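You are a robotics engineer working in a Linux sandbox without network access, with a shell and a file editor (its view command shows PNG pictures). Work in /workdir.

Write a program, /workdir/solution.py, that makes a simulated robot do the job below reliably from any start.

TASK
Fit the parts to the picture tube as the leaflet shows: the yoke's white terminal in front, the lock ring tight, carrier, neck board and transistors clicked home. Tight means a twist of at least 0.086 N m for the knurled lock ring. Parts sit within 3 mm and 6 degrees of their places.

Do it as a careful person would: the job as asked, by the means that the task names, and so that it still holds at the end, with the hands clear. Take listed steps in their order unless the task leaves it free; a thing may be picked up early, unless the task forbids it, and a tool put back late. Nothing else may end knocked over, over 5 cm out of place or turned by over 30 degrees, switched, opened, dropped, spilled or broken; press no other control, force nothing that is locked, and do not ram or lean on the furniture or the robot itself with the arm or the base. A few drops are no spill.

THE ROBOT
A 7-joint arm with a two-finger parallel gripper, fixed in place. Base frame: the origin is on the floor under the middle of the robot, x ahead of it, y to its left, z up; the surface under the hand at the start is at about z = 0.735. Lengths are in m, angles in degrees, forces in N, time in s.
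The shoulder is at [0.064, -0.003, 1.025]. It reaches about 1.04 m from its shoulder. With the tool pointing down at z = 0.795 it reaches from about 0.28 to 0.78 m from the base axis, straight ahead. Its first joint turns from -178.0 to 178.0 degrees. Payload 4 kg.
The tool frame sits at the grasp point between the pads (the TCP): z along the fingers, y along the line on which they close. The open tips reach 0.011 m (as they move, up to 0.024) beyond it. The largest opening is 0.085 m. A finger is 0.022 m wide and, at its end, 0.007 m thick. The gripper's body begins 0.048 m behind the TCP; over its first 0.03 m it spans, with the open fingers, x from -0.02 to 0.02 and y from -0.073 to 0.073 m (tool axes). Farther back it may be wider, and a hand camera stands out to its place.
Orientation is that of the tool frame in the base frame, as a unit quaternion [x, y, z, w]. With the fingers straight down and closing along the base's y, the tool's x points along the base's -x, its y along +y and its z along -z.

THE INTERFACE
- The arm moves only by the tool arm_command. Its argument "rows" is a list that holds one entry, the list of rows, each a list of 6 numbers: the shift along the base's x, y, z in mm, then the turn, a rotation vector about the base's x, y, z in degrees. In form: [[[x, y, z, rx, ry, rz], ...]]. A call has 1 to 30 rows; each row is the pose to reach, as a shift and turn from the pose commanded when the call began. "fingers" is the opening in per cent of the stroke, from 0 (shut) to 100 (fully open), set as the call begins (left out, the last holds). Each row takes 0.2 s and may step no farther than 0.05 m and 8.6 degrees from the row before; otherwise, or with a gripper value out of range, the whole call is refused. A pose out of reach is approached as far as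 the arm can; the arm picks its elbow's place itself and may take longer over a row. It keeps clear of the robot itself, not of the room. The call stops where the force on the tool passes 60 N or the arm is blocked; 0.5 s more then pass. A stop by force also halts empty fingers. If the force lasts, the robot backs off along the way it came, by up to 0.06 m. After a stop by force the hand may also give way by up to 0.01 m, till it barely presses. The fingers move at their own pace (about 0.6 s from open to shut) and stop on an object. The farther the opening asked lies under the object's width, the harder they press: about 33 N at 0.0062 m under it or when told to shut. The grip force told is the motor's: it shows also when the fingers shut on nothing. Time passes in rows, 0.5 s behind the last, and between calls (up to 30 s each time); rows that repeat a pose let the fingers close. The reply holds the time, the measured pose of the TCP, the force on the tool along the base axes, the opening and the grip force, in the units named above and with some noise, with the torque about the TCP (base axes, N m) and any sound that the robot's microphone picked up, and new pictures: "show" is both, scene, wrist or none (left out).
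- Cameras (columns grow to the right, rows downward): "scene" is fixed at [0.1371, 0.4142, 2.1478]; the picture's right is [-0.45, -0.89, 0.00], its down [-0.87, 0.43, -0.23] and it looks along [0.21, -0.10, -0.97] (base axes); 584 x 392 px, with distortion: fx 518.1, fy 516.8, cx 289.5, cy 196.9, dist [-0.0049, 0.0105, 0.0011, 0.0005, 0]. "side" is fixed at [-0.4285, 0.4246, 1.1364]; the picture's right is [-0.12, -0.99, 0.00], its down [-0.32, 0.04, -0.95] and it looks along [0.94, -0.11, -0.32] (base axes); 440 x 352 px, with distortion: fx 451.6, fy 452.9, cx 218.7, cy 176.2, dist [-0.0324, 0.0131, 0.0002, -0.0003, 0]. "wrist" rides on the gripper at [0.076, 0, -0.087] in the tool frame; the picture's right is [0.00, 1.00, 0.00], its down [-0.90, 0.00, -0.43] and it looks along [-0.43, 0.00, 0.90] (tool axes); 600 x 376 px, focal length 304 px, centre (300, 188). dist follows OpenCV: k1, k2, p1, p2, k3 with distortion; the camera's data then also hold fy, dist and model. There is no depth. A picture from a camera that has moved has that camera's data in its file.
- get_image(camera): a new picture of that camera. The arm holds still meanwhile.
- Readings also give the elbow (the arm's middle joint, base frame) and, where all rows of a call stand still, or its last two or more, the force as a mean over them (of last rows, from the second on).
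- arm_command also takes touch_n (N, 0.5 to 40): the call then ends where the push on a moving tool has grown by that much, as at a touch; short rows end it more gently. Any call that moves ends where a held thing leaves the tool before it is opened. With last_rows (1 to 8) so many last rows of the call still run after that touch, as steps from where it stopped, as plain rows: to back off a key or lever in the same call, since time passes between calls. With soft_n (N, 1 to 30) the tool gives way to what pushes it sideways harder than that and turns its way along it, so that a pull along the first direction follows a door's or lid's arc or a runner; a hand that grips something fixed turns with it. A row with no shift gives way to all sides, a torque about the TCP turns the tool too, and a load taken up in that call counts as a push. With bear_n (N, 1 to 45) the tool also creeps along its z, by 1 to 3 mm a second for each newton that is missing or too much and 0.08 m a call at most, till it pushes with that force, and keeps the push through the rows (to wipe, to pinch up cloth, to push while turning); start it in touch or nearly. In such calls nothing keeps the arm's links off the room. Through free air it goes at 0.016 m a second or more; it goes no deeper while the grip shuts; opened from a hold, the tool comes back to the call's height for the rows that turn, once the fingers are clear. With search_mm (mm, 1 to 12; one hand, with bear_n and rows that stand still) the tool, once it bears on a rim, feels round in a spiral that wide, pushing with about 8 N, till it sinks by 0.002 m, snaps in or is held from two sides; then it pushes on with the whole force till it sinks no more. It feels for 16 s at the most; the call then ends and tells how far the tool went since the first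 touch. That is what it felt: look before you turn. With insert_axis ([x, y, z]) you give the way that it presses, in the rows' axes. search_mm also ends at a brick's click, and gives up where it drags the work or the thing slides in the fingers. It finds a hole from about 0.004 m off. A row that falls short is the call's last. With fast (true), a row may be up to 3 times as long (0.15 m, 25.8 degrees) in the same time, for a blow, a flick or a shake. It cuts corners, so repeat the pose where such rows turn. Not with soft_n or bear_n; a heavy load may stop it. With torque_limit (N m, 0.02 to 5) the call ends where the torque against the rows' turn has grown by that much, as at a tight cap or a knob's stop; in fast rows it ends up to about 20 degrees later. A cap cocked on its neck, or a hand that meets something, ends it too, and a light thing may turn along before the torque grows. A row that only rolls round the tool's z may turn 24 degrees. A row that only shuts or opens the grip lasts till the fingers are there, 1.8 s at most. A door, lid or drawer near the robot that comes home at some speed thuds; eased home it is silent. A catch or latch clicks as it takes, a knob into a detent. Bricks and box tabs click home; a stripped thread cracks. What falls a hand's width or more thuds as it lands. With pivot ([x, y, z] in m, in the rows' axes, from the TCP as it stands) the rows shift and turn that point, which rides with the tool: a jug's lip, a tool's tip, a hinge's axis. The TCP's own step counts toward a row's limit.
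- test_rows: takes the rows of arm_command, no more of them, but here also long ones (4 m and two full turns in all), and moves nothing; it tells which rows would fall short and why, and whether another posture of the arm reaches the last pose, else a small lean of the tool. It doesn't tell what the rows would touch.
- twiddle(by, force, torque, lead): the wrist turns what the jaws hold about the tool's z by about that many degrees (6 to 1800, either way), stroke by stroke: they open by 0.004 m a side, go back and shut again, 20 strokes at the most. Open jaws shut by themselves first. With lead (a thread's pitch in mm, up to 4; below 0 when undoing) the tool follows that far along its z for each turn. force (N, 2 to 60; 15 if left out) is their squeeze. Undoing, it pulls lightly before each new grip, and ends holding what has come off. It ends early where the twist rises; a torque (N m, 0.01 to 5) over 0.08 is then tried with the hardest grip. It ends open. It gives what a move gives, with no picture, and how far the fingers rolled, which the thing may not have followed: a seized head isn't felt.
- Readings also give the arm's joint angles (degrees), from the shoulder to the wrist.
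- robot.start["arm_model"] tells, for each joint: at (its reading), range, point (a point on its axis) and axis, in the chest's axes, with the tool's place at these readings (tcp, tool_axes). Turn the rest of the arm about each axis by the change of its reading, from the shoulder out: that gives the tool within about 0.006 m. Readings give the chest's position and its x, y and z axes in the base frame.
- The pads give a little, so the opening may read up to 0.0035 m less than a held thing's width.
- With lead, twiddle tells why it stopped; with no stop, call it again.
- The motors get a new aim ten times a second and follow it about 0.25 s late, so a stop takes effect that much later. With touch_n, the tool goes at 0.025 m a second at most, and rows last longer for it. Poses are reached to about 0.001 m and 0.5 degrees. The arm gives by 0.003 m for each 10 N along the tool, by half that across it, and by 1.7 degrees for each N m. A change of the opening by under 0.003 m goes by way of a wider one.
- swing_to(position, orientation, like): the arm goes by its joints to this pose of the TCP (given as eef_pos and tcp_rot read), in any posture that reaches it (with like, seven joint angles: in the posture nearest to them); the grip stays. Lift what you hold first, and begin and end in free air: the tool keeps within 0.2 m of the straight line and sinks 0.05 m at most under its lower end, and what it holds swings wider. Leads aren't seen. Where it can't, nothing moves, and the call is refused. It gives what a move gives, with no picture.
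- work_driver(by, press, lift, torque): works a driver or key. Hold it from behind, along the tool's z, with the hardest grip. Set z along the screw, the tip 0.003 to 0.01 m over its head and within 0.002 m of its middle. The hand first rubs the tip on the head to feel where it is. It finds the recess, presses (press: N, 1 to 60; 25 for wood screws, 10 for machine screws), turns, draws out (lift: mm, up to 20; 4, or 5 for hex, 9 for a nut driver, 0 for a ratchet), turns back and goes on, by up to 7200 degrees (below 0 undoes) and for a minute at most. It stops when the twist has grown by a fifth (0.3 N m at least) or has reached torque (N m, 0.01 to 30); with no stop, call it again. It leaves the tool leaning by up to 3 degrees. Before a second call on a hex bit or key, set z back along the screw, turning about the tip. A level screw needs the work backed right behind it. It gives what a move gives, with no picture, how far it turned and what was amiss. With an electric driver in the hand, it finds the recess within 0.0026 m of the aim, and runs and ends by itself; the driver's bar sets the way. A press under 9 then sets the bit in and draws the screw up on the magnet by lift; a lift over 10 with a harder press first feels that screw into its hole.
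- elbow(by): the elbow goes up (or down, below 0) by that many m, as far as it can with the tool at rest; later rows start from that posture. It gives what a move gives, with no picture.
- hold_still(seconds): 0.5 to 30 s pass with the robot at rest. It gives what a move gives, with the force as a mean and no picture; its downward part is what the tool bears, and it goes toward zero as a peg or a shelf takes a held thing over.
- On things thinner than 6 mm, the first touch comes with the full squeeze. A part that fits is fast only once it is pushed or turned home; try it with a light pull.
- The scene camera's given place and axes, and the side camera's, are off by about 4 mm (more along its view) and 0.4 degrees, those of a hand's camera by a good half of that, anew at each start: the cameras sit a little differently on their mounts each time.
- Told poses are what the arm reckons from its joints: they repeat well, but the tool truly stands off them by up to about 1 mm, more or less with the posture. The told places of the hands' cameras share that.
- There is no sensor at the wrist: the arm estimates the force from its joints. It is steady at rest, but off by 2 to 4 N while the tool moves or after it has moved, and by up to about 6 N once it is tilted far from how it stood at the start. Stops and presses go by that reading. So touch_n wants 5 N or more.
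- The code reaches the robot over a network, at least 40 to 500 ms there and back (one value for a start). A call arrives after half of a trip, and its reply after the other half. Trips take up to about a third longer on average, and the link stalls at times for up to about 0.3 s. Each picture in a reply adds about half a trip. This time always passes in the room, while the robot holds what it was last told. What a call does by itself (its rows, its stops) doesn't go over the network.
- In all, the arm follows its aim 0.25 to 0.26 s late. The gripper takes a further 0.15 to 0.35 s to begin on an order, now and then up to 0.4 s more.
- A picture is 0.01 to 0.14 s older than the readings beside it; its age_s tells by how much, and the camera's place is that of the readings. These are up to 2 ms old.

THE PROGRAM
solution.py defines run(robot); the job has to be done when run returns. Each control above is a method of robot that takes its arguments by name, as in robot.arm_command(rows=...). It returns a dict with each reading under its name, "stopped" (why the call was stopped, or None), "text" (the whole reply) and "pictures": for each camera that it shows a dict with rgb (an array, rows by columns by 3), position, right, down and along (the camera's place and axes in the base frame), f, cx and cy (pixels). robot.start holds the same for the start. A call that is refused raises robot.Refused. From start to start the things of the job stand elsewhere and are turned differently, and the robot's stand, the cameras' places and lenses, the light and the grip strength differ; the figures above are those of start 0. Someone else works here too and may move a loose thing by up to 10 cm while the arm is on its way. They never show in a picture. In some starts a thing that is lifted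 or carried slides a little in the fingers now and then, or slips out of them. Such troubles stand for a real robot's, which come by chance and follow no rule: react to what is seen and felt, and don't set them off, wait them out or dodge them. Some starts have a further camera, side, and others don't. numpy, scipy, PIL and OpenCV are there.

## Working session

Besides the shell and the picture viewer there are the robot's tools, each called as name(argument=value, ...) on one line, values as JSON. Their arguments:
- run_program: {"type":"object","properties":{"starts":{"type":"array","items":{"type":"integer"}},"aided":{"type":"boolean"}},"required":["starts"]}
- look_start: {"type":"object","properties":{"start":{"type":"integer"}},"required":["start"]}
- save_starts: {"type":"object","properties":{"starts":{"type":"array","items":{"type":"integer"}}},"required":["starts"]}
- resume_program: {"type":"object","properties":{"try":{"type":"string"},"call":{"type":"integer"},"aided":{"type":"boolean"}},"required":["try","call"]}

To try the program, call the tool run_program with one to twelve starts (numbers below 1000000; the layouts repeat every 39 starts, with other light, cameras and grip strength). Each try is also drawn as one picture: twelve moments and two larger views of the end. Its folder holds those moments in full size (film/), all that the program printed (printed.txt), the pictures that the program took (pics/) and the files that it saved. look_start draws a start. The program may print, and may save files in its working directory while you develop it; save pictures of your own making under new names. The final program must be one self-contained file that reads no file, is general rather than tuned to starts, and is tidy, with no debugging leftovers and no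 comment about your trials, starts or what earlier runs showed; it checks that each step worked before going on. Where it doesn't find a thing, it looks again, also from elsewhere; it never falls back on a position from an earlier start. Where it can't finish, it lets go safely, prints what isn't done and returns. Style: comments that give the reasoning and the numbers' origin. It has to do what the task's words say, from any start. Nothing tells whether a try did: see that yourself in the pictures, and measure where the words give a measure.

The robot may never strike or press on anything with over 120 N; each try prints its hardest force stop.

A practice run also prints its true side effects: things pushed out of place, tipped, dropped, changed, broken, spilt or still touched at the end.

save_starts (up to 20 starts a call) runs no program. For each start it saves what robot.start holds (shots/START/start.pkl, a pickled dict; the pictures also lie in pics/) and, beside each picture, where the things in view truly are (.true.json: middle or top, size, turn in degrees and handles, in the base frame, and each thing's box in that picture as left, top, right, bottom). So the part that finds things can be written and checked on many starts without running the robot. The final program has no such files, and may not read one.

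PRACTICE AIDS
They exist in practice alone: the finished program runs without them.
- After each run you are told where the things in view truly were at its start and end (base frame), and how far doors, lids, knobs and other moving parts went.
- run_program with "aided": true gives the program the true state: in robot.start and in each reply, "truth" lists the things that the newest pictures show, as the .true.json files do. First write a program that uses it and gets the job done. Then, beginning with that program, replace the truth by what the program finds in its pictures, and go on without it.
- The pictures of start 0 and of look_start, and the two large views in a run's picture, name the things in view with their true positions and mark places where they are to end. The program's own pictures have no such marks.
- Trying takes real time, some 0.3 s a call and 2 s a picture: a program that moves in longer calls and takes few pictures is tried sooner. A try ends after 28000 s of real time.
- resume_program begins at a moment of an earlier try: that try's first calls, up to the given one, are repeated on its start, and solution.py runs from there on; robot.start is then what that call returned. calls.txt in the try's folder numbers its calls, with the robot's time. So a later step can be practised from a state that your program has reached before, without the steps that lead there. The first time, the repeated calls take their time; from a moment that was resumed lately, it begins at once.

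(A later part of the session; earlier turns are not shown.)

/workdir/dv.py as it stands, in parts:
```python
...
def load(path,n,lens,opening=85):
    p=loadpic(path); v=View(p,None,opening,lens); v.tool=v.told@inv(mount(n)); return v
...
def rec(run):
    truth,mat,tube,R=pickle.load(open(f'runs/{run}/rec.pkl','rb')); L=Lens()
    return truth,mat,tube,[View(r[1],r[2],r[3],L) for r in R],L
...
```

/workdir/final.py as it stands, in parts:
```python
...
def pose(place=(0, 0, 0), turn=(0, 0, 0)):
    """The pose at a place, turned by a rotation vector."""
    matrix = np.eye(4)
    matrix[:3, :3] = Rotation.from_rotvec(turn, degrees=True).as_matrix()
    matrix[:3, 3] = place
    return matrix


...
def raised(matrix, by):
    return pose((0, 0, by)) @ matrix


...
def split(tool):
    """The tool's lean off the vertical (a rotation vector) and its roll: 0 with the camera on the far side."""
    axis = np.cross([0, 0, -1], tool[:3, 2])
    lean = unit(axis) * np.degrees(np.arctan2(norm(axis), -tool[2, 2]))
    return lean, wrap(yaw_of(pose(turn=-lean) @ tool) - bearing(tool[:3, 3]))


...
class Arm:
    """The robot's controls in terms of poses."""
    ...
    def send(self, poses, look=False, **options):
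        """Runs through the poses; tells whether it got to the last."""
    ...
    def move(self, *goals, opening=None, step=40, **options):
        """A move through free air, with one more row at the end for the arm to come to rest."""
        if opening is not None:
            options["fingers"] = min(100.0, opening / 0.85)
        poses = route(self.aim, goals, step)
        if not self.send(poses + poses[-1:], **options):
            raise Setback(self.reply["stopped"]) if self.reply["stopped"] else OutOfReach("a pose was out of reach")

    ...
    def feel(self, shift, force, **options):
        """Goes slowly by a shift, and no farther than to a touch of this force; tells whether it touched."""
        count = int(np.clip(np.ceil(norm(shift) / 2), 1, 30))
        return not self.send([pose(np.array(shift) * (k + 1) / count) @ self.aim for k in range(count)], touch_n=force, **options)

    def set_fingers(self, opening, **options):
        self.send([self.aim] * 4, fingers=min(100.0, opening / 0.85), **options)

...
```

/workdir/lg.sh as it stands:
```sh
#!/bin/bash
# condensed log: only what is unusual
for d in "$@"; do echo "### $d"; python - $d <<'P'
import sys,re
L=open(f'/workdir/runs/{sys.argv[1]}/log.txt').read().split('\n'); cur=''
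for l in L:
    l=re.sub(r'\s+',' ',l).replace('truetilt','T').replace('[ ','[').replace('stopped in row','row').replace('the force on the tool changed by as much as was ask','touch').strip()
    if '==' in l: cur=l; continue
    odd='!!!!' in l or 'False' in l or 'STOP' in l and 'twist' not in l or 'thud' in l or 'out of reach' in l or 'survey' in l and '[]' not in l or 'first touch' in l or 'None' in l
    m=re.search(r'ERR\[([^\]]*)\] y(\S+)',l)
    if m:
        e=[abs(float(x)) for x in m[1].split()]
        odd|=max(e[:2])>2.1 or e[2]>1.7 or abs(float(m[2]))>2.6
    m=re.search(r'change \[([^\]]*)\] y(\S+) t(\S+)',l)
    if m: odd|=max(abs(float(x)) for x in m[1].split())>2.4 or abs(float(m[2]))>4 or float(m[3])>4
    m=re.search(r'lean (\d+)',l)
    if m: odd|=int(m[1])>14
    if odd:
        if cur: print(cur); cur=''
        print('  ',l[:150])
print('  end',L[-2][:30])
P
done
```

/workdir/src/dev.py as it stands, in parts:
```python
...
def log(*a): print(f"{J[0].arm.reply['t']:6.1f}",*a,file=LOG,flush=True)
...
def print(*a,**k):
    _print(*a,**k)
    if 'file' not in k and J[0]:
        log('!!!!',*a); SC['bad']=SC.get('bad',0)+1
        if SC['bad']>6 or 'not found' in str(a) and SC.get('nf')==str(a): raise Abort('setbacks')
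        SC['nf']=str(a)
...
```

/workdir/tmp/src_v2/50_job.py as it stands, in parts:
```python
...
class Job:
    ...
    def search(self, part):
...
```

```bash
cd /workdir; for r in 035_start179 035_start185 035_start190; do echo "#### $r"; sed -n '/== neck board/,$p' runs/$r/log.txt | cut -c1-190; done
```

```text
#### 035_start179
 657.3 == neck board
 657.3   plan c5 w52 lean 0 roll -38 inpart [ 0.  -0.  24.6] y0.0 t0.0 0.0s
 662.7   locate#53 1 10 [367.1  56.6 746.2] y10.6 t0.0 0.76 [0.76] ERR[ 0.1 -1.4  0.2] y-0.4 truetilt 0
 662.7   plan c0 w52 lean 0 roll -38 inpart [ 0.   0.  24.6] y-0.0 t0.0 0.0s
 677.1   fetched w 52.0 J [-36  63  16  50 -15  69 -31]
 682.1   in_hand#54 True change [-0.4  1.9 -0.5] y0.1 t4.2 [0.59, 0.63] ERR[-0.2 -0.6  2.4] y-0.1 truetilt 5
 684.4   in_hand#55 True change [ 0.1  0.2 -0.2] y0.0 t0.5 [0.65, 0.65] ERR[ 0.1 -0.3  0.7] y-0.0 truetilt 1
 690.0      > heard: snap
 690.0     lag [0.1 0.6 4.3] shift [  0.    0.  -25.3]
 690.0   release w 52.0 at [-0.6  0.   0.1] y0.0 t0.2 F [0.3, 1.0, 7.5]
 698.1   inspect#56 True [0. 0. 0.] y-0.0 t0.0 [0.68, 0.68] ERR[-0.  0.  0.] y-0.0 truetilt 0
 698.1 == red transistor
 698.1   plan c6 w12 lean 0 roll -43 inpart [ 0.   0.  36.3] y180.0 t0.0 0.1s
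 703.7   locate#57 1 10 [364.4 -33.1 751.3] y-180.0 t0.0 0.6 [0.6] ERR[-0.6 -1.1 -0.7] y0.0 truetilt 0
 703.7   plan c0 w12 lean 0 roll -43 inpart [ 0.   0.  36.3] y180.0 t0.0 0.1s
 713.1   fetched w 12.0 J [-36  53  21  70 -20  60 -30]
 718.1   in_hand#58 True change [-0.4  1.2  0. ] y0.5 t0.5 [0.44, 0.42] ERR[-0.7  0.5 -1.9] y0.7 truetilt 1
 718.1     track [-0.   0.2  0. ] y-0.1 t0.0 [0.71]
 720.1   in_hand#59 True change [-0.3 -0.1  0. ] y0.2 t0.3 [0.44, 0.45] ERR[-1.2  0.1 -1.4] y1.1 truetilt 0
 720.1     track [-0.1 -0.2  0. ] y0.0 t0.0 [0.7]
 725.1      > heard: snap
 725.1      > STOP row 12: the force on the tool changed by as much as was ask w 12.0 F [0.2, 2.1, -4.4] at [-21.7  -4.5 991.6]
 726.3     lag [-0.1 -0.1  5.1] shift [ 0.  0. -5.]
 726.3   release w 12.0 at [-0.7  0.1  1.1] y179.8 t0.3 F [-0.8, 2.1, 4.3]
 734.3     track [ 0.7 -0.3  0. ] y0.1 t0.0 [0.68]
 734.3   inspect#60 True [ 0. -0.  0.] y-1.3 t0.0 [0.58, 0.52] ERR[-0.5 -0.3 -2.5] y-0.3 truetilt 0
 734.3 == green transistor
 734.3   plan c6 w12 lean 0 roll 141 inpart [-0.   0.  36.3] y-0.0 t0.0 0.0s
 743.6   locate#61 1 10 [ 364.6 -109.6  751.3] y-179.9 t0.0 0.57 [0.58, 0.16, 0.57, 0.27, 0.6, 0.23] ERR[ 0.  -0.9 -0.7] y0.1 truetilt 0
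 743.6   plan c0 w12 lean 0 roll 143 inpart [ 0.   0.  36.3] y0.0 t0.0 0.1s
 760.3     lag [ 0.  -0.7  1.7] shift [ -0.   -0.  -38.4]
 764.3   fetched w 12.0 J [-55  47  -5  82   5  51 139]
 776.2   in_hand#62 True change [-0.6  1.3 -0. ] y-0.0 t0.4 [0.42, 0.41] ERR[-1.3 -0.4 -1.7] y-0.2 truetilt 1
 776.2     track [-0.8  0.3  0. ] y-0.1 t0.0 [0.69]
 778.4   in_hand#63 True change [0.2 0.2 0. ] y0.2 t0.1 [0.43, 0.42] ERR[-1.4 -0.1 -1.6] y0.0 truetilt 1
 778.4     track [ 0.1 -0.   0. ] y0.1 t0.0 [0.68]
 780.5   in_hand#64 True change [ 0.2 -0.   0. ] y-0.0 t0.2 [0.43, 0.43] ERR[-0.3  0.1 -1.4] y0.5 truetilt 1
 780.5     track [0.  0.1 0. ] y0.0 t0.0 [0.69]
 786.7      > heard: snap
 786.7     lag [-0.1 -0.3  5.6] shift [  0.    0.  -23.3]
 786.7   release w 12.0 at [-0.4 -0.1 -1.1] y-0.5 t0.2 F [-1.2, -0.7, 8.5]
 794.7     track [ 0.2 -0.4  0. ] y0.1 t0.0 [0.65]
 794.7   inspect#65 True [0. 0. 0.] y-0.2 t0.0 [0.54, 0.57] ERR[ 0.1 -0.3 -0.5] y0.8 truetilt 0
 794.7 == blue transistor
 794.7   plan c6 w12 lean 0 roll 139 inpart [-0.   0.  36.3] y-0.0 t0.0 0.1s
 803.8   locate#66 1 10 [365.2 -72.2 751.3] y179.7 t0.0 0.6 [0.6] 
 803.8   plan c0 w12 lean 0 roll 139 inpart [ 0.  -0.  36.3] y-0.0 t0.0 0.0s
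 811.6     lag [-0.1 -0.7  1.7] shift [ -0.    0.  -38.4]
 815.2   fetched w 12.0 J [-54  50  -8  76   7  55 134]
 826.6   in_hand#67 True change [-0.5  1.1 -0. ] y0.3 t0.3 [0.46, 0.45] 
 826.6     track [-0.4  0.4  0. ] y0.1 t0.0 [0.59]
 828.7   in_hand#68 True change [-0.2  0.  -0. ] y-0.3 t0.2 [0.44, 0.43] 
 828.7     track [-0.1 -0.3  0. ] y-0.1 t0.0 [0.58]
 830.9   in_hand#69 True change [-0.2 -0.1 -0.1] y0.0 t0.1 [0.45, 0.45] 
 830.9     track [-0.4  0.1  0. ] y0.0 t0.0 [0.58]
 838.9      > heard: snap
 838.9     lag [ 0.5 -0.6  4.9] shift [  0.    0.  -22.4]
 838.9   release w 12.0 at [-0.5  0.4 -1.3] y-0.3 t0.3 F [-0.2, -0.2, 7.6]
 846.8     track [ 1.1 -0.4  0. ] y0.0 t0.0 [0.53]
 846.8   inspect#70 True [0. 0. 0.] y-0.3 t0.0 [0.52, 0.55] 
 849.2 end; real 1036
#### 035_start185
 704.4 == neck board
 704.4   plan c6 w52 lean 0 roll -62 inpart [ 0.   0.  24.6] y0.0 t0.0 0.0s
 710.1   locate#58 1 10 [365.1  44.9 746.2] y0.0 t0.0 0.78 [0.78] ERR[ 0.2 -0.3  0.2] y0.0 truetilt 0
 710.1   plan c0 w52 lean 0 roll -62 inpart [-0.   0.  24.6] y-0.0 t0.0 0.0s
 724.7   fetched w 52.0 J [ 20  58   8  61  -7  62 -58]
 729.5   in_hand#59 True change [-0.1  0.9 -0.4] y0.1 t2.6 [0.63, 0.64] ERR[-0.9 -1.1  1.5] y-0.1 truetilt 3
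 738.2      > heard: snap
 738.2     lag [-0.1  0.1  4. ] shift [  0.    0.  -24.7]
 738.2   release w 52.0 at [-0.1  0.3  0.3] y-0.1 t0.2 F [-1.5, -1.7, 5.3]
 746.3   inspect#60 True [-0.  0.  0.] y0.4 t0.0 [0.7, 0.7] ERR[-0.7 -0.7 -0. ] y0.4 truetilt 0
 746.3 == red transistor
 746.3   plan c6 w12 lean 0 roll -58 inpart [ 0.   0.  36.3] y180.0 t0.0 0.1s
 752.0   locate#61 1 10 [365.  -32.1 751.4] y-1.0 t0.0 0.63 [0.63] ERR[ 0.1 -1.  -0.6] y-1.0 truetilt 0
 752.0   plan c0 w12 lean 0 roll -60 inpart [ 0.   0.  36.3] y0.0 t0.0 0.0s
 764.8   fetched w 12.0 J [ 18  48   9  79  -8  53 -53]
 773.9   in_hand#62 True change [-3.3 -0.5  0. ] y0.7 t0.3 [0.47, 0.47] ERR[ 0.8 -0.6 -1.1] y0.2 truetilt 1
 773.9     track [ 0.6 -0.1  0. ] y0.0 t0.0 [0.58]
 775.9   in_hand#63 True change [ 0.1 -0.4 -0. ] y-0.2 t0.3 [0.49, 0.49] ERR[ 1.1 -0.7 -1.1] y0.6 truetilt 1
 775.9     track [-0.1 -0.2  0. ] y0.1 t0.0 [0.54]
 781.0      > heard: snap
 781.0      > STOP row 11: the force on the tool changed by as much as was ask w 12.0 F [-0.9, 0.4, -5.1] at [-24.1  -4.9 990.7]
 782.2     lag [-0.3  0.1  5. ] shift [ 0.   0.  -4.7]
 782.2   release w 12.0 at [ 0.7 -0.2  1. ] y179.8 t0.1 F [-0.5, -2.4, 1.8]
 790.3     track [-0.5  0.   0. ] y-0.1 t0.0 [0.71]
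 790.3   inspect#64 True [ 0. -0.  0.] y-0.3 t0.0 [0.62, 0.63] ERR[-0.1 -1.3 -2.5] y-0.3 truetilt 1
 790.3 == green transistor
 790.3   plan c6 w12 lean 0 roll 125 inpart [ 0.   0.  36.3] y-0.0 t0.0 0.0s
 799.8   locate#65 1 10 [ 365.8 -108.   751.3] y179.7 t0.0 0.58 [0.59, 0.28, 0.45, 0.26, 0.45, 0.24] ERR[ 0.9 -0.8 -0.7] y-0.3 truetilt 0
 799.8   plan c0 w12 lean 0 roll 126 inpart [ 0.   0.  36.3] y-0.0 t0.0 0.0s
 815.1     lag [-0.6  0.7  1.5] shift [ -0.   -0.  -38.4]
 818.8   fetched w 12.0 J [ -5  44 -23  93  22  47 108]
 824.0   in_hand#66 True change [ 0.5 -0.6  0.1] y1.0 t0.8 [0.4, 0.48] ERR[ 0.1 -0.4  0.2] y0.8 truetilt 1
 824.0     track [0.4 0.2 0. ] y0.1 t0.0 [0.62]
 826.2   in_hand#67 True change [ 0.1 -0.2  0.1] y-0.7 t0.4 [0.41, 0.49] ERR[-0.5 -0.4  1. ] y0.3 truetilt 0
 826.2     track [0. 0. 0.] y0.0 t0.0 [0.66]
 828.3   in_hand#68 True change [-0.  -0.   0.1] y-0.5 t0.2 [0.42, 0.49] ERR[-0.3 -0.4  0.7] y-0.7 truetilt 0
 828.3     track [ 0. -0.  0.] y-0.1 t0.0 [0.67]
 835.6      > heard: snap
 835.6     lag [-1.4  0.4  6.1] shift [  0.    0.  -22.1]
 835.6   release w 12.0 at [-0.1 -0.1  0.5] y179.8 t0.2 F [-3.3, 0.1, 5.6]
 843.7     track [-0.5 -0.2  0. ] y0.0 t0.0 [0.64]
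 843.7   inspect#69 True [-0.  0.  0.] y-0.1 t0.0 [0.65, 0.66] ERR[-0.7 -1.3 -0.5] y-0.0 truetilt 0
 843.7 == blue transistor
 843.7   plan c6 w12 lean 0 roll -55 inpart [-0.   0.  36.3] y180.0 t0.0 0.1s
 849.4   locate#70 1 10 [364.6 -70.5 751.3] y-179.7 t0.0 0.62 [0.62] 
 849.4   plan c0 w12 lean 0 roll -56 inpart [ 0.  -0.  36.3] y180.0 t0.0 0.1s
 856.5     lag [-1.3  0.5  1.4] shift [  0.    0.  -38.4]
 860.1   fetched w 12.0 J [ 18  45  10  87 -10  50 -48]
 869.0   in_hand#71 True change [-2.2 -0.6  0.1] y0.2 t0.2 [0.47, 0.48] 
 869.0     track [0.3 0.1 0. ] y-0.1 t0.0 [0.73]
 871.2   in_hand#72 True change [ 0.1 -0.   0.1] y-0.0 t0.1 [0.48, 0.48] 
 871.2     track [-0. -0.  0.] y0.1 t0.0 [0.69]
 873.3   in_hand#73 True change [ 0.  -0.   0.1] y0.0 t0.1 [0.47, 0.47] 
 873.3     track [0. 0. 0.] y-0.0 t0.0 [0.7]
 880.5      > heard: snap
 880.5     lag [-0.8  0.4  5. ] shift [  0.    0.  -21.9]
 880.5   release w 12.0 at [ 0.4  0.1 -0.7] y-0.2 t0.3 F [-1.3, -1.6, 3.7]
 888.6     track [-0.3 -0.4  0. ] y-0.1 t0.0 [0.6]
 888.6   inspect#74 True [0. 0. 0.] y-0.3 t0.0 [0.64, 0.63] 
 891.0 end; real 1083
#### 035_start190
 702.5 == neck board
 702.5   plan c9 w52 lean 5 roll -52 inpart [-1.8 -0.  25.5] y0.0 t5.0 0.0s
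 708.4   locate#58 1 10 [364.9  43.6 745.8] y0.0 t0.0 0.77 [0.77] ERR[ 0.  -1.7 -0.2] y0.0 truetilt 0
 708.4   plan c4 w52 lean 5 roll -52 inpart [-1.8  0.  25.5] y0.0 t5.0 0.0s
 720.0   fetched w 52.0 J [ 10  69   8  36  -3  73 -52]
 724.5   in_hand#59 True change [-0.5 -1.7 -0.6] y0.2 t1.9 [0.62, 0.66] ERR[-0.8  0.3  0.4] y-0.0 truetilt 2
 729.8      > STOP row 11: the force on the tool changed by as much as was ask w 52.0 F [0.5, -0.6, 2.2] at [ -2.   -0.8 973.8]
 732.1      > the tool went since the first touch: [-0.0001, 0.0001, -0.0008]
 732.1      > heard: snap
 732.1      > STOP row 3: it sank and bears again, or is held from two sides;  w 52.0 F [-0.5, 1.2, 2.4] at [ -2.   -0.8 967. ]
 733.3     lag [0.  0.  3.9] shift [ 0.  0. -4.]
 733.3   release w 52.0 at [-0.9 -0.1 -0.1] y-0.0 t0.6 F [-1.5, 0.2, 8.3]
 741.9   inspect#60 True [-0.  0.  0.] y-0.1 t0.0 [0.66, 0.67] ERR[ 0.  0. -0.] y-0.1 truetilt 0
 741.9 == red transistor
 741.9   plan c6 w12 lean 0 roll -46 inpart [ 0.   0.  36.3] y180.0 t0.0 0.1s
 747.6   locate#61 1 10 [364.5 -33.2 751.3] y179.9 t0.0 0.63 [0.63] ERR[ 0.3 -1.3 -0.7] y-0.1 truetilt 0
 747.6   plan c0 w12 lean 0 roll -48 inpart [-0.   0.  36.3] y180.0 t0.0 0.1s
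 757.5   fetched w 12.0 J [  5  60   7  52  -6  68 -44]
 762.4   in_hand#62 True change [-0.5 -1.4 -0. ] y-0.2 t0.1 [0.41, 0.42] ERR[-0.7 -0.1 -1.6] y-0.1 truetilt 1
 762.4     track [-0.  -0.1  0. ] y-0.2 t0.0 [0.69]
 764.5   in_hand#63 True change [-0.1  0.3  0. ] y-0.3 t0.1 [0.44, 0.44] ERR[-0.7  0.3 -1.8] y-0.5 truetilt 1
 764.5     track [-0.3  0.1  0. ] y0.0 t0.0 [0.71]
 769.8      > STOP row 11: the force on the tool changed by as much as was ask w 12.0 F [0.9, 0.1, 3.0] at [-21.8  -7.1 993.6]
 772.3      > the tool went since the first touch: [-0.0003, 0.0, -0.0038]
 772.3      > heard: snap
 772.3      > STOP row 3: it sank and bears again, or is held from two sides;  w 12.0 F [-0.1, -1.3, 2.6] at [-22.   -7.6 989.3]
 773.4     lag [-0.1  0.   2.7] shift [ 0.   0.  -2.7]
 773.4   release w 12.0 at [-0.5 -0.1 -1.3] y180.0 t0.5 F [-1.0, -2.1, 6.5]
 781.5     track [ 0.4 -0.1  0. ] y-0.0 t0.0 [0.67]
 781.5   inspect#64 True [0. 0. 0.] y0.7 t0.0 [0.57, 0.57] ERR[ 0.7 -0.4 -0.5] y0.5 truetilt 0
 781.5 == green transistor
 781.5   plan c6 w12 lean 0 roll 136 inpart [-0.   0.  36.3] y-0.0 t0.0 0.1s
 790.7   locate#65 1 10 [ 365.1 -107.   751.3] y179.9 t0.0 0.59 [0.59, 0.19, 0.47, 0.2, 0.45, 0.23] ERR[ 0.  -0.8 -0.7] y-0.3 truetilt 0
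 790.7   plan c0 w12 lean 0 roll 137 inpart [ 0.   0.  36.3] y0.0 t0.0 0.0s
 812.4   fetched w 12.0 J [-15  56 -26  68  25  61 122]
 824.0   in_hand#66 True change [-1.  -1.5  0. ] y0.2 t0.1 [0.44, 0.45] ERR[ 0.5 -0.  -0. ] y0.0 truetilt 0
 824.0     track [-0.4 -0.   0. ] y-0.5 t0.0 [0.69]
 829.1      > heard: snap
 829.1     lag [ 0.2 -0.1  3.7] shift [  0.    0.  -21.6]
 829.1   release w 12.0 at [0.3 0.2 0.2] y0.1 t0.3 F [-1.4, -1.4, 9.2]
 837.3     track [ 0.2 -0.1  0. ] y0.5 t0.0 [0.61]
 837.3   inspect#67 True [-0.  0.  0.] y-0.4 t0.0 [0.64, 0.65] ERR[-0.1 -0.5 -0.5] y0.4 truetilt 0
 837.3 == blue transistor
 837.3   plan c6 w12 lean 0 roll -45 inpart [ 0.  -0.  36.3] y180.0 t0.0 0.1s
 843.0   locate#68 1 10 [364.5 -67.2 751.3] y-179.8 t0.0 0.64 [0.64] 
 843.0   plan c0 w12 lean 0 roll -45 inpart [ 0.   0.  36.3] y180.0 t0.0 0.1s
 852.8   fetched w 12.0 J [  4  56   8  61  -7  63 -41]
 857.5   in_hand#69 True change [-0.3 -1.3 -0. ] y-0.2 t0.5 [0.47, 0.48] 
 857.5     track [-0.6  0.1  0. ] y-0.2 t0.0 [0.56]
 865.8      > heard: snap
 865.8     lag [0.7 0.7 2.5] shift [  0.    0.  -21.9]
 865.8   release w 12.0 at [ 0.   0.1 -1. ] y-180.0 t0.2 F [0.5, 0.4, 7.5]
 873.8     track [ 0.5 -0.1  0. ] y0.5 t0.0 [0.52]
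 873.8   inspect#70 True [ 0. -0.  0.] y-0.3 t0.0 [0.58, 0.59] 
 876.3 end; real 1063
```

```bash
cd /workdir; ./lg.sh 035_start157 035_start160 035_start163 035_start171 035_start175 035_start179 035_start185 035_start190
```

```text
### 035_start157
144.2 == carrier
   173.4 > STOP row 30: touch w 28.9 F [3.4, -0.9, 2.6] at [0. -1.7 946.2]
641.6 == neck board
   674.8 > STOP row 13: touch w 52.0 F [1.9, -2.2, 2.5] at [0.4 -0.3 965.9]
719.9 == green transistor
   762.0 > STOP row 11: touch w 12.0 F [0.8, -2.3, 4.7] at [-0.3 -7.8 989.9]
  end  808.9 end; real 895
### 035_start160
105.8 == clamp
   105.8 plan c47 w34 lean 30 roll -133 inpart [-7. 0. 26.4] y180.0 t10.0 0.4s
   116.1 locate#12 1 10 [440.5 -35.4 743.9] y-138.8 t21.6 0.39 [0.33, 0.42, 0.45, 0.47, 0.49, 0.21] ERR[1.1 -4. 11.9] y-4.8 T 26
   125.1 locate#13 2 6 [438.2 -32.8 742.2] y-136.7 t25.2 0.58 [0.2, 0.62, 0.63, 0.57, 0.62, 0.15] ERR[-1.3 -1.4 10.2] y-2.7 T 26
   125.1 plan c24 w34 lean 15 roll 130 inpart [3.3 -2.4 26.4] y-36.0 t10.0 0.2s
   135.3 locate#14 1 10 [438.2 -32.6 742.2] y-136.2 t25.3 0.54 [0.64, 0.64, 0.56, 0.64, 0.23, 0.23] ERR[-1.3 -1.3 10.2] y-2.2 T 26
   135.3 locate#14 3 6 [438.2 -32.7 742.3] y-136.7 t25.3 0.61 [0.21, 0.64, 0.64, 0.58, 0.64, 0.13] ERR[-1.3 -1.4 10.3] y-2.7 T 26
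   135.3 plan c21 w34 lean 15 roll 130 inpart [3.3 -2.4 26.4] y-36.0 t10.0 0.2s
  end  969.0 end; real 1193
### 035_start163
708.0 == neck board
   708.0 plan INDIRECT c63 w66 lean 15 roll -4 inpart [0. 4.6 23.9] y-90.0 t15.0 0.5s
   713.1 plan INDIRECT c61 w66 lean 15 roll -4 inpart [0. 4.6 23.9] y-90.0 t15.0 0.5s
   745.0 !!!! neck board: it needs a new grip
834.5 == green transistor
   879.3 in_hand#73 True change [-3.2 0.5 0. ] y0.3 t0.3 [0.45, 0.45] ERR[-0.8 -0.2 -1.1] y0.5 T 0
   881.8 in_hand#74 True change [0.3 -0. 0. ] y-0.3 t0.5 [0.46, 0.47] ERR[-0.9 -1.1 -1.9] y-0.4 T 0
  end  940.6 end; real 1061
### 035_start171
97.3 == clamp
   97.3 plan INDIRECT c73 w34 lean 30 roll 25 inpart [-6.3 1.3 27.2] y-12.0 t30.0 1.2s
   116.0 plan INDIRECT c77 w34 lean 30 roll 20 inpart [-5.9 2.6 27.2] y-24.0 t30.0 0.9s
   129.1 locate#14 1 10 [489.5 46.2 730.7] y95.4 t5.8 0.46 [0.63, 0.64, 0.62, 0.63, 0.23, 0.24] ERR[-1.5 -1.2 -4.3] y1.4 T 0
   129.1 plan INDIRECT c71 w34 lean 30 roll 21 inpart [-5.9 2.6 27.2] y-24.0 t30.0 1.1s
   167.7 !!!! clamp: it needs a new grip
750.4 == neck board
   750.4 plan c21 w66 lean 15 roll 33 inpart [0. -4.6 23.9] y90.0 t15.0 0.1s
   755.8 plan c21 w66 lean 15 roll 33 inpart [0. -4.6 23.9] y90.0 t15.0 0.1s
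   770.2 in_hand#60 True change [-0. 1.4 -0.4] y-0.5 t2.3 [0.66, 0.67] ERR[1.6 -0.5 2.2] y0.6 T 3
  end  906.6 end; real 1077
### 035_start175
40.1 == yoke
   61.1 locate#8 1 10 [181.9 -90.7 746. ] y-32.9 t0.0 0.08 [0.08, 0.1, 0.07, 0.08, 0.04] ERR[19.3 32.3 -0. ] y6.1 T 0
   61.1 locate#8 1 50 [164.4 -117.8 746.3] y-39.9 t0.0 0.76 [0.75, 0.76] ERR[1.7 5.2 0.3] y-0.9 T 0
   86.6 locate#11 1 10 [156.9 -130.6 752.2] y-37.3 t4.3 0.24 [0.05, 0.08, 0.28, 0.34, 0.14, 0.12] ERR[2. 7.3 6.2] y0.7 T 0
137.4 == clamp
   137.4 plan INDIRECT c68 w34 lean 30 roll -14 inpart [6.5 -0. 27.2] y180.0 t30.0 1.0s
   146.8 plan INDIRECT c66 w34 lean 30 roll -14 inpart [6.5 0. 27.2] y180.0 t30.0 1.2s
   149.9 plan INDIRECT c65 w34 lean 30 roll -14 inpart [6.5 0. 27.2] y180.0 t30.0 1.0s
   180.0 !!!! clamp: it needs a new grip
712.8 == neck board
   712.8 plan c25 w66 lean 20 roll 34 inpart [-0. -6.1 24.4] y90.0 t20.0 0.1s
   718.2 plan c24 w66 lean 20 roll 34 inpart [-0. -6.1 24.4] y90.0 t20.0 0.1s
   740.9 > STOP row 13: touch w 65.9 F [-1.3, -0.4, 1.1] at [0. -7.4 966. ]
747.2 == red transistor
   768.0 in_hand#66 True change [0.2 0.6 -0. ] y1.0 t0.7 [0.51, 0.53] ERR[-1.2 -0.7 -1.9] y1.1 T 1
782.0 == green transistor
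   814.1 in_hand#70 True change [-0.2 -0.6 -0. ] y-0.5 t0.2 [0.42, 0.41] ERR[-2.2 0. -1.8] y-0.2 T 0
  end  869.2 end; real 1017
### 035_start179
657.3 == neck board
   682.1 in_hand#54 True change [-0.4 1.9 -0.5] y0.1 t4.2 [0.59, 0.63] ERR[-0.2 -0.6 2.4] y-0.1 T 5
698.1 == red transistor
   718.1 in_hand#58 True change [-0.4 1.2 0. ] y0.5 t0.5 [0.44, 0.42] ERR[-0.7 0.5 -1.9] y0.7 T 1
   725.1 > STOP row 12: touch w 12.0 F [0.2, 2.1, -4.4] at [-21.7 -4.5 991.6]
   734.3 inspect#60 True [0. -0. 0.] y-1.3 t0.0 [0.58, 0.52] ERR[-0.5 -0.3 -2.5] y-0.3 T 0
  end  849.2 end; real 1036
### 035_start185
228.4 == black magnet ring
   247.5 in_hand#22 True change [-0.1 1.3 -2.4] y-6.0 t1.4 [0.47, 0.54] ERR[0.3 -1. 0.5] y0.0 T 1
305.1 == white spacer
   326.8 in_hand#31 True change [-0.1 0.9 -2.7] y-0.0 t0.6 [0.52, 0.62] ERR[-0.1 -1.1 0.3] y0.2 T 0
485.4 == blue magnet ring
   507.0 in_hand#50 True change [-1. 1.3 -0.5] y-12.0 t2.7 [0.47, 0.51] ERR[0.5 -1.7 -1.1] y-0.8 T 0
746.3 == red transistor
   773.9 in_hand#62 True change [-3.3 -0.5 0. ] y0.7 t0.3 [0.47, 0.47] ERR[0.8 -0.6 -1.1] y0.2 T 1
   781.0 > STOP row 11: touch w 12.0 F [-0.9, 0.4, -5.1] at [-24.1 -4.9 990.7]
   790.3 inspect#64 True [0. -0. 0.] y-0.3 t0.0 [0.62, 0.63] ERR[-0.1 -1.3 -2.5] y-0.3 T 1
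  end  891.0 end; real 1083
### 035_start190
97.7 == clamp
   107.1 locate#12 1 10 [435.6 -43.4 742.7] y-47.6 t29.4 0.55 [0.61, 0.65, 0.62, 0.65, 0.29, 0.33] ERR[-1.8 -2.3 12.7] y0.4 T 27
   117.7 locate#13 2 6 [435.3 -43.4 741.7] y-47.8 t27.1 0.57 [0.2, 0.62, 0.62, 0.58, 0.61, 0.21] ERR[-2.2 -2.2 11.7] y0.2 T 27
   117.7 plan c64 w40.8 lean 19 roll 1 inpart [3.4 -7.8 26.6] y90.0 t20.0 0.8s
   129.1 locate#14 1 10 [435.6 -43.6 744. ] y-47.5 t31.0 0.54 [0.62, 0.64, 0.59, 0.63, 0.28, 0.28] ERR[-1.8 -2.4 14. ] y0.5 T 27
   129.1 locate#14 3 6 [435.2 -43.4 741.8] y-47.5 t27.2 0.57 [0.6, 0.6, 0.56, 0.6, 0.24, 0.27] ERR[-2.2 -2.2 11.8] y0.5 T 27
   129.1 plan c58 w40.8 lean 19 roll 1 inpart [3.4 -7.8 26.6] y90.0 t20.0 0.6s
   154.6 in_hand#15 True change [-0.7 -1.1 -0.6] y1.0 t1.4 [0.47, 0.54] ERR[-0. -1.4 -2.4] y1.7 T 1
   163.7 in_hand#16 True change [0.3 0.5 -3.1] y0.2 t9.4 [0.4, 0.52] ERR[0.5 -2.6 0.4] y1.5 T 1
180.8 == carrier
   206.3 in_hand#20 True change [-0.6 -0.6 0.1] y-0.0 t1.2 [0.44, 0.48] ERR[0.5 -0.7 -1.9] y0.0 T 0
702.5 == neck board
   729.8 > STOP row 11: touch w 52.0 F [0.5, -0.6, 2.2] at [-2. -0.8 973.8]
   732.1 > the tool went since the first touch: [-0.0001, 0.0001, -0.0008]
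   732.1 > STOP row 3: it sank and bears again, or is held from two sides; w 52.0 F [-0.5, 1.2, 2.4] at [-2. -0.8 967. ]
741.9 == red transistor
   764.5 in_hand#63 True change [-0.1 0.3 0. ] y-0.3 t0.1 [0.44, 0.44] ERR[-0.7 0.3 -1.8] y-0.5 T 1
   769.8 > STOP row 11: touch w 12.0 F [0.9, 0.1, 3.0] at [-21.8 -7.1 993.6]
   772.3 > the tool went since the first touch: [-0.0003, 0.0, -0.0038]
   772.3 > STOP row 3: it sank and bears again, or is held from two sides; w 12.0 F [-0.1, -1.3, 2.6] at [-22. -7.6 989.3]
  end  876.3 end; real 1063
```

```bash
cd /workdir; ls runs/035_start179 runs/035_start179/film; awk '$0 ~ /7(1[89]|2[0-9])\./' runs/035_start179/calls.txt | cut -c1-400; grep -h -B1 -A3 "heard: snap" runs/0[23]*/log.txt | grep -A2 "STOP row.*changed" | grep -B0 -A2 "w 12.0" | cut -c1-170 | head -60
```

```text
runs/035_start179:
calls.txt
film
film.png
log.txt
pics
printed.txt
rec.pkl
solution.py

runs/035_start179/film:
00_0s.png
01_34s.png
02_80s.png
03_122s.png
04_166s.png
05_214s.png
06_272s.png
07_345s.png
08_436s.png
09_570s.png
10_710s.png
11_849s.png
251 718.1 s arm_command
252 720.1 s arm_command
253 722.0 s arm_command
254 725.1 s arm_command
255 726.3 s arm_command
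256 728.5 s arm_command
257 729.9 s arm_command
1045.7      > STOP row 11: the force on the tool changed by as much as was ask w 12.0 F [0.0, 0.6, 0.2] at [  0.3  -6.6 990.5]
1045.7   release at [ 0.2 -0.1 -0.5] y-179.8 t0.3 F [0.0, 0.6, 0.2]
1054.4     track [0.2 0.1 0. ] y0.2 t0.0 [0.56]
--
 744.0      > STOP row 12: the force on the tool changed by as much as was ask w 12.0 F [-1.1, 0.5, 3.0] at [-22.1  -5.  990.5]
 744.0   release at [-0.4  0.4 -0.1] y0.1 t0.4 F [-1.1, 0.5, 3.0]
 751.5     track [-0.6 -0.4  0. ] y0.0 t0.0 [0.7]
--
 794.5      > STOP row 12: the force on the tool changed by as much as was ask w 12.0 F [-3.3, 0.4, 2.6] at [  0.1  -4.4 990.2]
 794.5   release at [-0.1 -0.  -0.6] y0.0 t0.4 F [-3.3, 0.4, 2.6]
 802.1     track [ 0.2 -0.2  0. ] y0.2 t0.0 [0.66]
--
 831.0      > STOP row 12: the force on the tool changed by as much as was ask w 12.0 F [0.1, 1.2, 3.3] at [ 22.8  -4.7 990.4]
 831.0   release at [ 0.1 -0.4 -0.7] y-179.9 t0.3 F [0.1, 1.2, 3.3]
 838.5     track [ 0.7 -0.2  0. ] y0.1 t0.0 [0.57]
--
 852.9      > STOP row 11: the force on the tool changed by as much as was ask w 12.0 F [0.8, -0.1, -2.9] at [  0.5  -4.4 992. ]
 852.9   release at [-0.1 -0.   1.3] y-0.1 t0.1 F [0.8, -0.1, -2.9]
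 861.3     track [ 0.3 -0.3  0. ] y0.1 t0.0 [0.63]
--
 762.0      > STOP row 11: the force on the tool changed by as much as was ask w 12.0 F [0.8, -2.3, 4.7] at [ -0.3  -7.8 989.9]
 763.0     lag [0.  0.  3.2] shift [ 0.   0.  -3.2]
 763.0   release w 12.0 at [-0.3  0.  -0.7] y-0.4 t0.5 F [0.0, -2.8, 8.8]
--
 740.9      > STOP row 13: the force on the tool changed by as much as was ask w 65.9 F [-1.3, -0.4, 1.1] at [  0.   -7.4 966. ]
--
 725.1      > STOP row 12: the force on the tool changed by as much as was ask w 12.0 F [0.2, 2.1, -4.4] at [-21.7  -4.5 991.6]
 726.3     lag [-0.1 -0.1  5.1] shift [ 0.  0. -5.]
 726.3   release w 12.0 at [-0.7  0.1  1.1] y179.8 t0.3 F [-0.8, 2.1, 4.3]
--
 781.0      > STOP row 11: the force on the tool changed by as much as was ask w 12.0 F [-0.9, 0.4, -5.1] at [-24.1  -4.9 990.7]
 782.2     lag [-0.3  0.1  5. ] shift [ 0.   0.  -4.7]
 782.2   release w 12.0 at [ 0.7 -0.2  1. ] y179.8 t0.1 F [-0.5, -2.4, 1.8]
```

```bash
cd /workdir; python - <<'P'
import glob,re
for f in sorted(glob.glob('runs/0[123]*/log.txt')):
    L=open(f).read().split('\n'); cur=None; ev=[]
    for l in L:
        if '==' in l: cur=l.split('==')[1].strip(); ev=[]
        if cur and ('transistor' in cur or 'board' in cur or 'carrier' in cur):
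            if 'snap' in l: ev.append('snap')
            if 'STOP' in l: ev.append('stop'+re.search(r'F \[[^\]]*\]',l)[0].split()[-1])
            if 'first touch' in l: ev.append('search')
            m=re.search(r'inspect.*ERR\[([^\]]*)\]',l)
            if m:
                z=float(m[1].split()[2])
                if abs(z)>1.1 or len(ev)>1: print(f[5:-8],cur,ev,z)
P
```

```text
015_start5 green transistor ['stop1.4]', 'stop1.0]', 'snap'] -0.7
016_start10 carrier ['snap', 'stop1.0]'] 0.3
016_start32 neck board ['snap', 'stop3.9]'] 0.3
016_start32 green transistor ['snap', 'stop2.8]'] -0.7
017_start10 carrier ['snap', 'stop2.6]'] 0.2
018_start43 green transistor ['snap', 'stop-3.8]'] -2.3
018_start69 red transistor ['stop2.0]', 'search', 'snap', 'stop1.3]'] -0.7
018_start73 neck board ['snap', 'stop1.5]'] 0.6
018_start73 green transistor ['stop1.6]', 'search', 'snap', 'stop2.2]'] -0.6
018_start75 neck board ['stop-2.2]', 'search', 'snap', 'stop0.8]'] 0.3
019_start69 carrier ['snap', 'stop1.5]'] -0.0
019_start69 neck board ['stop-0.2]', 'search', 'snap', 'stop-1.0]'] -0.0
024_start43 carrier ['snap', 'stop-0.2]'] 0.0
024_start43 neck board ['stop-0.5]', 'search', 'snap', 'stop1.8]'] 0.0
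024_start45 carrier ['snap', 'stop2.0]'] -0.0
024_start45 neck board ['snap', 'stop2.5]'] -0.0
024_start49 carrier ['snap', 'stop2.0]'] -0.0
024_start58 neck board ['snap', 'stop1.4]'] 0.0
024_start62 neck board ['snap', 'stop1.6]'] 0.0
024_start62 green transistor ['snap', 'stop0.2]'] -0.5
024_start75 neck board ['stop-0.1]', 'stop0.6]', 'search', 'snap', 'stop0.4]'] 0.2
024_start75 neck board ['stop-0.1]', 'stop0.6]', 'search', 'snap', 'stop0.4]', 'stop0.5]', 'snap'] -0.0
026_start45 carrier ['snap', 'stop2.2]'] 0.0
026_start49 carrier ['snap', 'stop3.0]'] -0.0
026_start49 red transistor ['snap', 'stop3.0]'] -0.5
026_start49 green transistor ['snap', 'stop2.6]'] -0.5
026_start88 carrier ['snap', 'stop3.5]'] 0.0
026_start88 neck board ['snap', 'stop0.8]'] 0.0
026_start88 green transistor ['snap', 'stop-2.9]'] -2.5
030_start104 carrier ['snap', 'stop1.6]'] 0.0
032_start121 carrier ['snap', 'stop1.9]'] -0.0
033_start118 red transistor ['snap', 'stop1.8]'] -0.5
033_start119 neck board ['snap', 'stop2.4]'] -0.0
033_start119 red transistor ['stop2.9]', 'snap'] -0.5
033_start119 green transistor ['stop2.9]', 'search', 'snap', 'stop3.6]'] -0.5
035_start157 carrier ['snap', 'stop2.6]'] -0.0
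035_start157 neck board ['snap', 'stop2.5]'] -0.0
035_start157 green transistor ['snap', 'stop4.7]'] -0.5
035_start175 neck board ['snap', 'stop1.1]'] -0.0
035_start179 red transistor ['snap', 'stop-4.4]'] -2.5
035_start185 red transistor ['snap', 'stop-5.1]'] -2.5
035_start190 neck board ['stop2.2]', 'search', 'snap', 'stop2.4]'] -0.0
035_start190 red transistor ['stop3.0]', 'search', 'snap', 'stop2.6]'] -0.5
```

View /workdir/runs/035_start179/film.png

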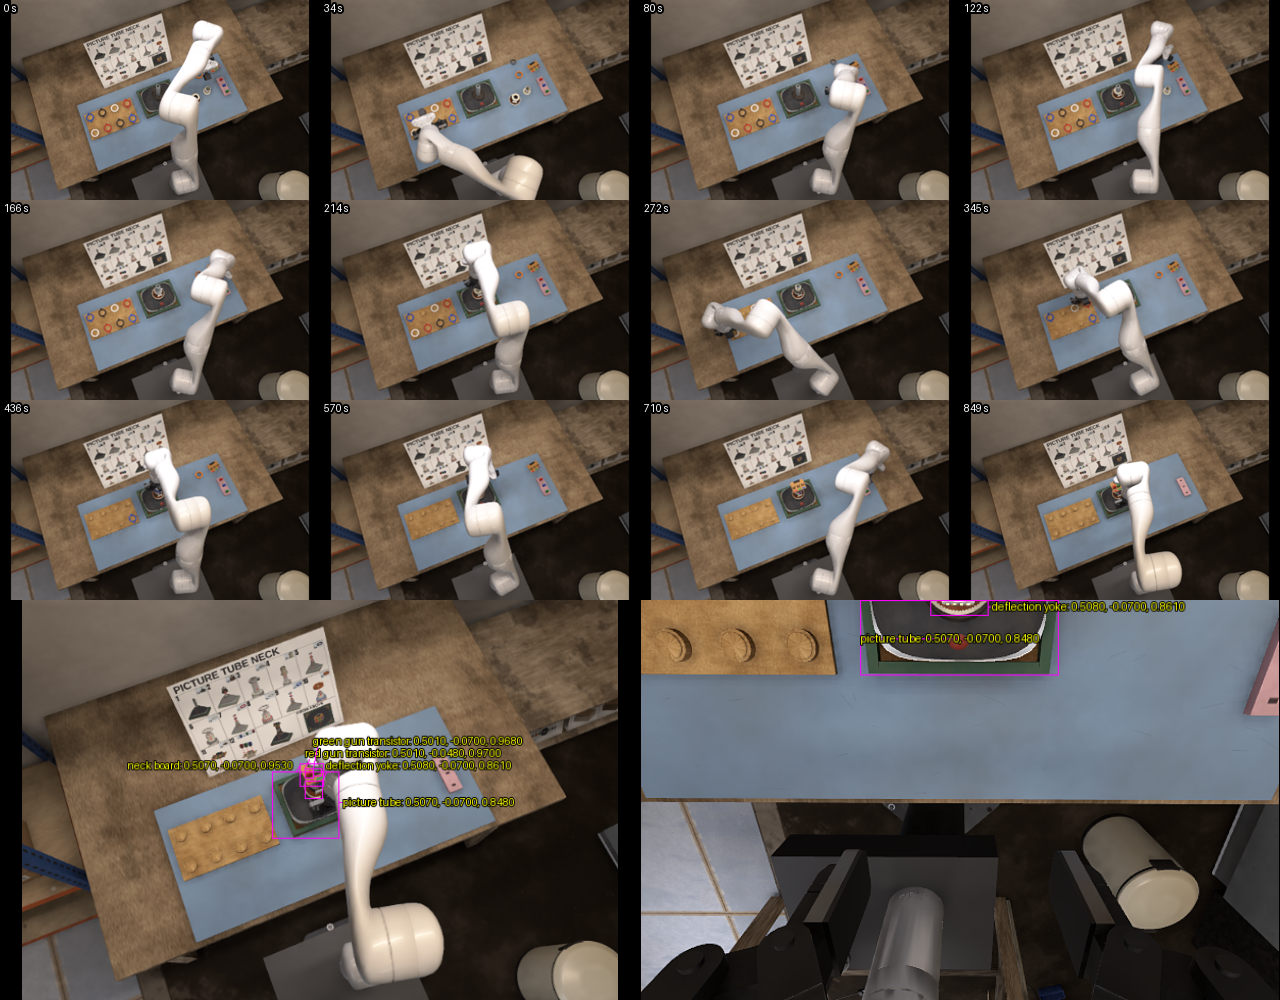

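```bash
cd /workdir; cat dv.py | head -70; cat tmp/show.py; python - <<'P'
import pickle,sys
sys.path.insert(0,'/workdir')
t,mat,tube,REC=pickle.load(open('runs/035_start179/rec.pkl','rb'))
for k in (60,65,70):
    print(k,[x for x in REC[k][4] if 'transistor' in x['name']])
P
```

```text
from final import *
import tools, json, glob, pickle, time
from tools import sheet, loadpic
np.set_printoptions(suppress=True,precision=2,linewidth=200)
def mount(n):
    s=tools.start(n); T=np.eye(4); T[:3,:3]=Rotation.from_quat(s['tcp_rot']).as_matrix(); T[:3,3]=np.array(s['eef_pos'])*1000
    return inv(T)@View(s['pictures']['wrist'],T,85,Lens()).told
def tubepose(n):
    o,R=tools.tube(n); return pose(o*1000,(0,0,np.degrees(np.arctan2(R[1,0],R[0,0]))))
def load(path,n,lens,opening=85):
    p=loadpic(path); v=View(p,None,opening,lens); v.tool=v.told@inv(mount(n)); return v
def overlay(v,shape,place,half=None,size=400,others=(),draw=True):
    c=v.pixels(moved(place,shape.middle))
    if half is None: half=np.abs(v.pixels(moved(place,shape.edges[0]))-c).max()*1.2+3
    k=size/2/half
    M=np.array([[k,0,size/2-k*c[0]],[0,k,size/2-k*c[1]]])
    im=cv2.warpAffine(v.rgb,M,(size,size),flags=cv2.INTER_CUBIC)
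    im=(255*(im/255.)**0.75).astype(np.uint8)
    if draw:
        P,W,N=v.outline(shape,place,others)
        for p,w in zip(v.pixels(moved(place,P))*k+M[:,2],W):
            cv2.circle(im,(int(p[0]*8),int(p[1]*8)),9,(0,255,0) if w>0.52 else (0,255,255),-1,cv2.LINE_AA,3)
    return im
def evid(views,shape,place):
    s=0;n=0
    for v in views:
        P,W,N=v.outline(shape,place)
        off,cl=v.nearest_edges(v.pixels(moved(place,P)),N,2.5)
        s+=(W*cl*(np.exp(-(off/0.6)**2)+0.5*np.exp(-(off/1.6)**2))).sum(); n+=W.sum()
    return s/n
def tune(make,prm,views,place,spread=[3,3,.01,.01,.01,2],rounds=(2.0,1.0,0.5)):
    prm=dict(prm)
    for r in rounds:
        for k in prm:
            c=prm[k]+np.linspace(-r,r,11)
            e=[evid(views,make(**{**prm,k:x}),place) for x in c]
            prm[k]=round(float(c[np.argmax(e)]),2)
        place=fit(views,make(**prm),place,spread)
    print(prm,round(max(e),3)); return make(**prm),place
def rec(run):
    truth,mat,tube,R=pickle.load(open(f'runs/{run}/rec.pkl','rb')); L=Lens()
    return truth,mat,tube,[View(r[1],r[2],r[3],L) for r in R],L
def tpose(t):
    P=pose((*np.array(t['centre'][:2])*1000,t['foot_top_z'][0]*1000),(0,0,t['yaw']))
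    if 'clamp' in t['name']: P=P@pose((-3.6,0,0))
    if 'tube' in t['name']: P[2,3]=0
    return P
SH={'picture tube':TUBE,'deflection yoke':YOKE,'yoke clamp':CLAMP,'ring carrier':CARRIER,'white spacer ring':SPACER,'knurled lock ring':LOCK_RING,'neck board':BOARD}
for c in ('red','black','blue'): SH[c+' magnet ring']=magnet_ring(c)
for c in ('red','green','blue'): SH[c+' gun transistor']=transistor(c)
def rec2(run):
    truth,mat,tube,R=pickle.load(open(f'runs/{run}/rec.pkl','rb'))[:4]; V=[]
    for r in R:
        L=Lens(); L.offset,L.mat_colour=r[5],r[6]; v=View(r[1],r[2],r[3],L); v.tag=r[0]; v.truth=r[4]; V.append(v)
    return truth,mat,tube,V
PARTS=leaflet()
def rec3(run):
    truth,mat,tube,R=pickle.load(open(f'runs/{run}/rec.pkl','rb'))[:4]; V=[]
    for r in R:
        L=Lens(); L.offset,L.mat_colour=r[5],r[6]; v=View(r[1],r[2],r[3],L); v.tag=r[0]; v.truth=r[4]; v.__dict__.update(r[7]); V.append(v)
        v.part=PARTS[min(v.n,15)]
        v.scenery=[(TUBE,v.tube)]+[(p.shape,v.tube@pose(p.seat if p.shape is not LOCK_RING else (0,0,922))) for p in PARTS[:v.n]]
    if truth:
        fix=V[min(5,len(V)-1)].tube@inv(tpose(truth[0]))
        for v in V: v.fix=fix
    return V
def true_place(v,part=None,near=None):
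    part=part or v.part
    T=[t for t in v.truth or [] if all(w in t['name'] for w in part.name.split()) and (part.name!='yoke' or 'clamp' not in t['name'])]
    if not T: return None,None
from dv import *
import sys
ims=[];lab=[]
for a in sys.argv[2:]:
    run,ks=a.split(':'); R=pickle.load(open(f'runs/{run}/rec.pkl','rb'))[3]
    for k in map(int,ks.split(',')): ims.append((255*(R[k][1]['rgb']/255.)**.8).astype(np.uint8)); lab.append(f'{run[9:]} {k}')
sheet(ims,int(sys.argv[1]),'tmp/o.png',labels=lab)
60 [{'name': 'red gun transistor', 'centre': [0.501, -0.049, 0.97], 'size': [0.014, 0.012, 0.026], 'yaw': -91.0, 'tilt': 0, 'foot_top_z': [0.957, 0.983]}, {'name': 'green gun transistor', 'centre': [0.398, -0.435, 0.765], 'size': [0.014, 0.012, 0.026], 'yaw': -90.0, 'tilt': 0, 'foot_top_z': [0.752, 0.778]}]
65 [{'name': 'red gun transistor', 'centre': [0.501, -0.048, 0.97], 'size': [0.014, 0.012, 0.026], 'yaw': -91.0, 'tilt': 0, 'foot_top_z': [0.957, 0.982]}, {'name': 'green gun transistor', 'centre': [0.501, -0.07, 0.968], 'size': [0.014, 0.012, 0.026], 'yaw': 89.0, 'tilt': 0, 'foot_top_z': [0.955, 0.98]}]
70 [{'name': 'red gun transistor', 'centre': [0.501, -0.048, 0.97], 'size': [0.014, 0.012, 0.026], 'yaw': -91.0, 'tilt': 0, 'foot_top_z': [0.957, 0.982]}, {'name': 'green gun transistor', 'centre': [0.501, -0.07, 0.968], 'size': [0.014, 0.012, 0.026], 'yaw': 89.0, 'tilt': 0, 'foot_top_z': [0.955, 0.98]}]
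```

```bash
cd /workdir; cat final.py > solution.py; cat >> solution.py <<'P'

def run(robot):
    np.set_printoptions(suppress=True,precision=1)
    arm=Arm(robot)
    def rep(tag):
        r=robot.get_image(camera='wrist')
        h=robot.hold_still(seconds=0.5)
        print(tag,arm.tool[:3,3],'F',h['ft_force'],'w',round(arm.opening,1),arm.reply['stopped'],[l for l in arm.reply['text'].split('\n') if 'heard' in l],[(t['centre'],t['foot_top_z']) for t in r.get('truth') or [] if 'red gun' in t['name']])
    rep('start')
    z0=arm.tool.copy()
    arm.feel((0,0,-10),25); rep('push25')
    arm.send([z0]*2); rep('back')
    arm.feel((0,0,5),8); rep('pull8')
    arm.send([z0]*2); rep('back')
    arm.send([arm.aim]*5,bear_n=15); arm.aim=arm.tool.copy(); rep('bear15')
    for d in ((1.5,0),(-3,0),(1.5,1.5),(0,-3),(0,1.5)):
        arm.send([pose((*d,0))@arm.aim]*3,bear_n=15); arm.aim=arm.tool.copy(); rep(f'wiggle{d}')
    arm.set_fingers(22); rep('open')
    arm.move(raised(arm.aim,25)); rep('up')
P
```

```text
(no output)
```

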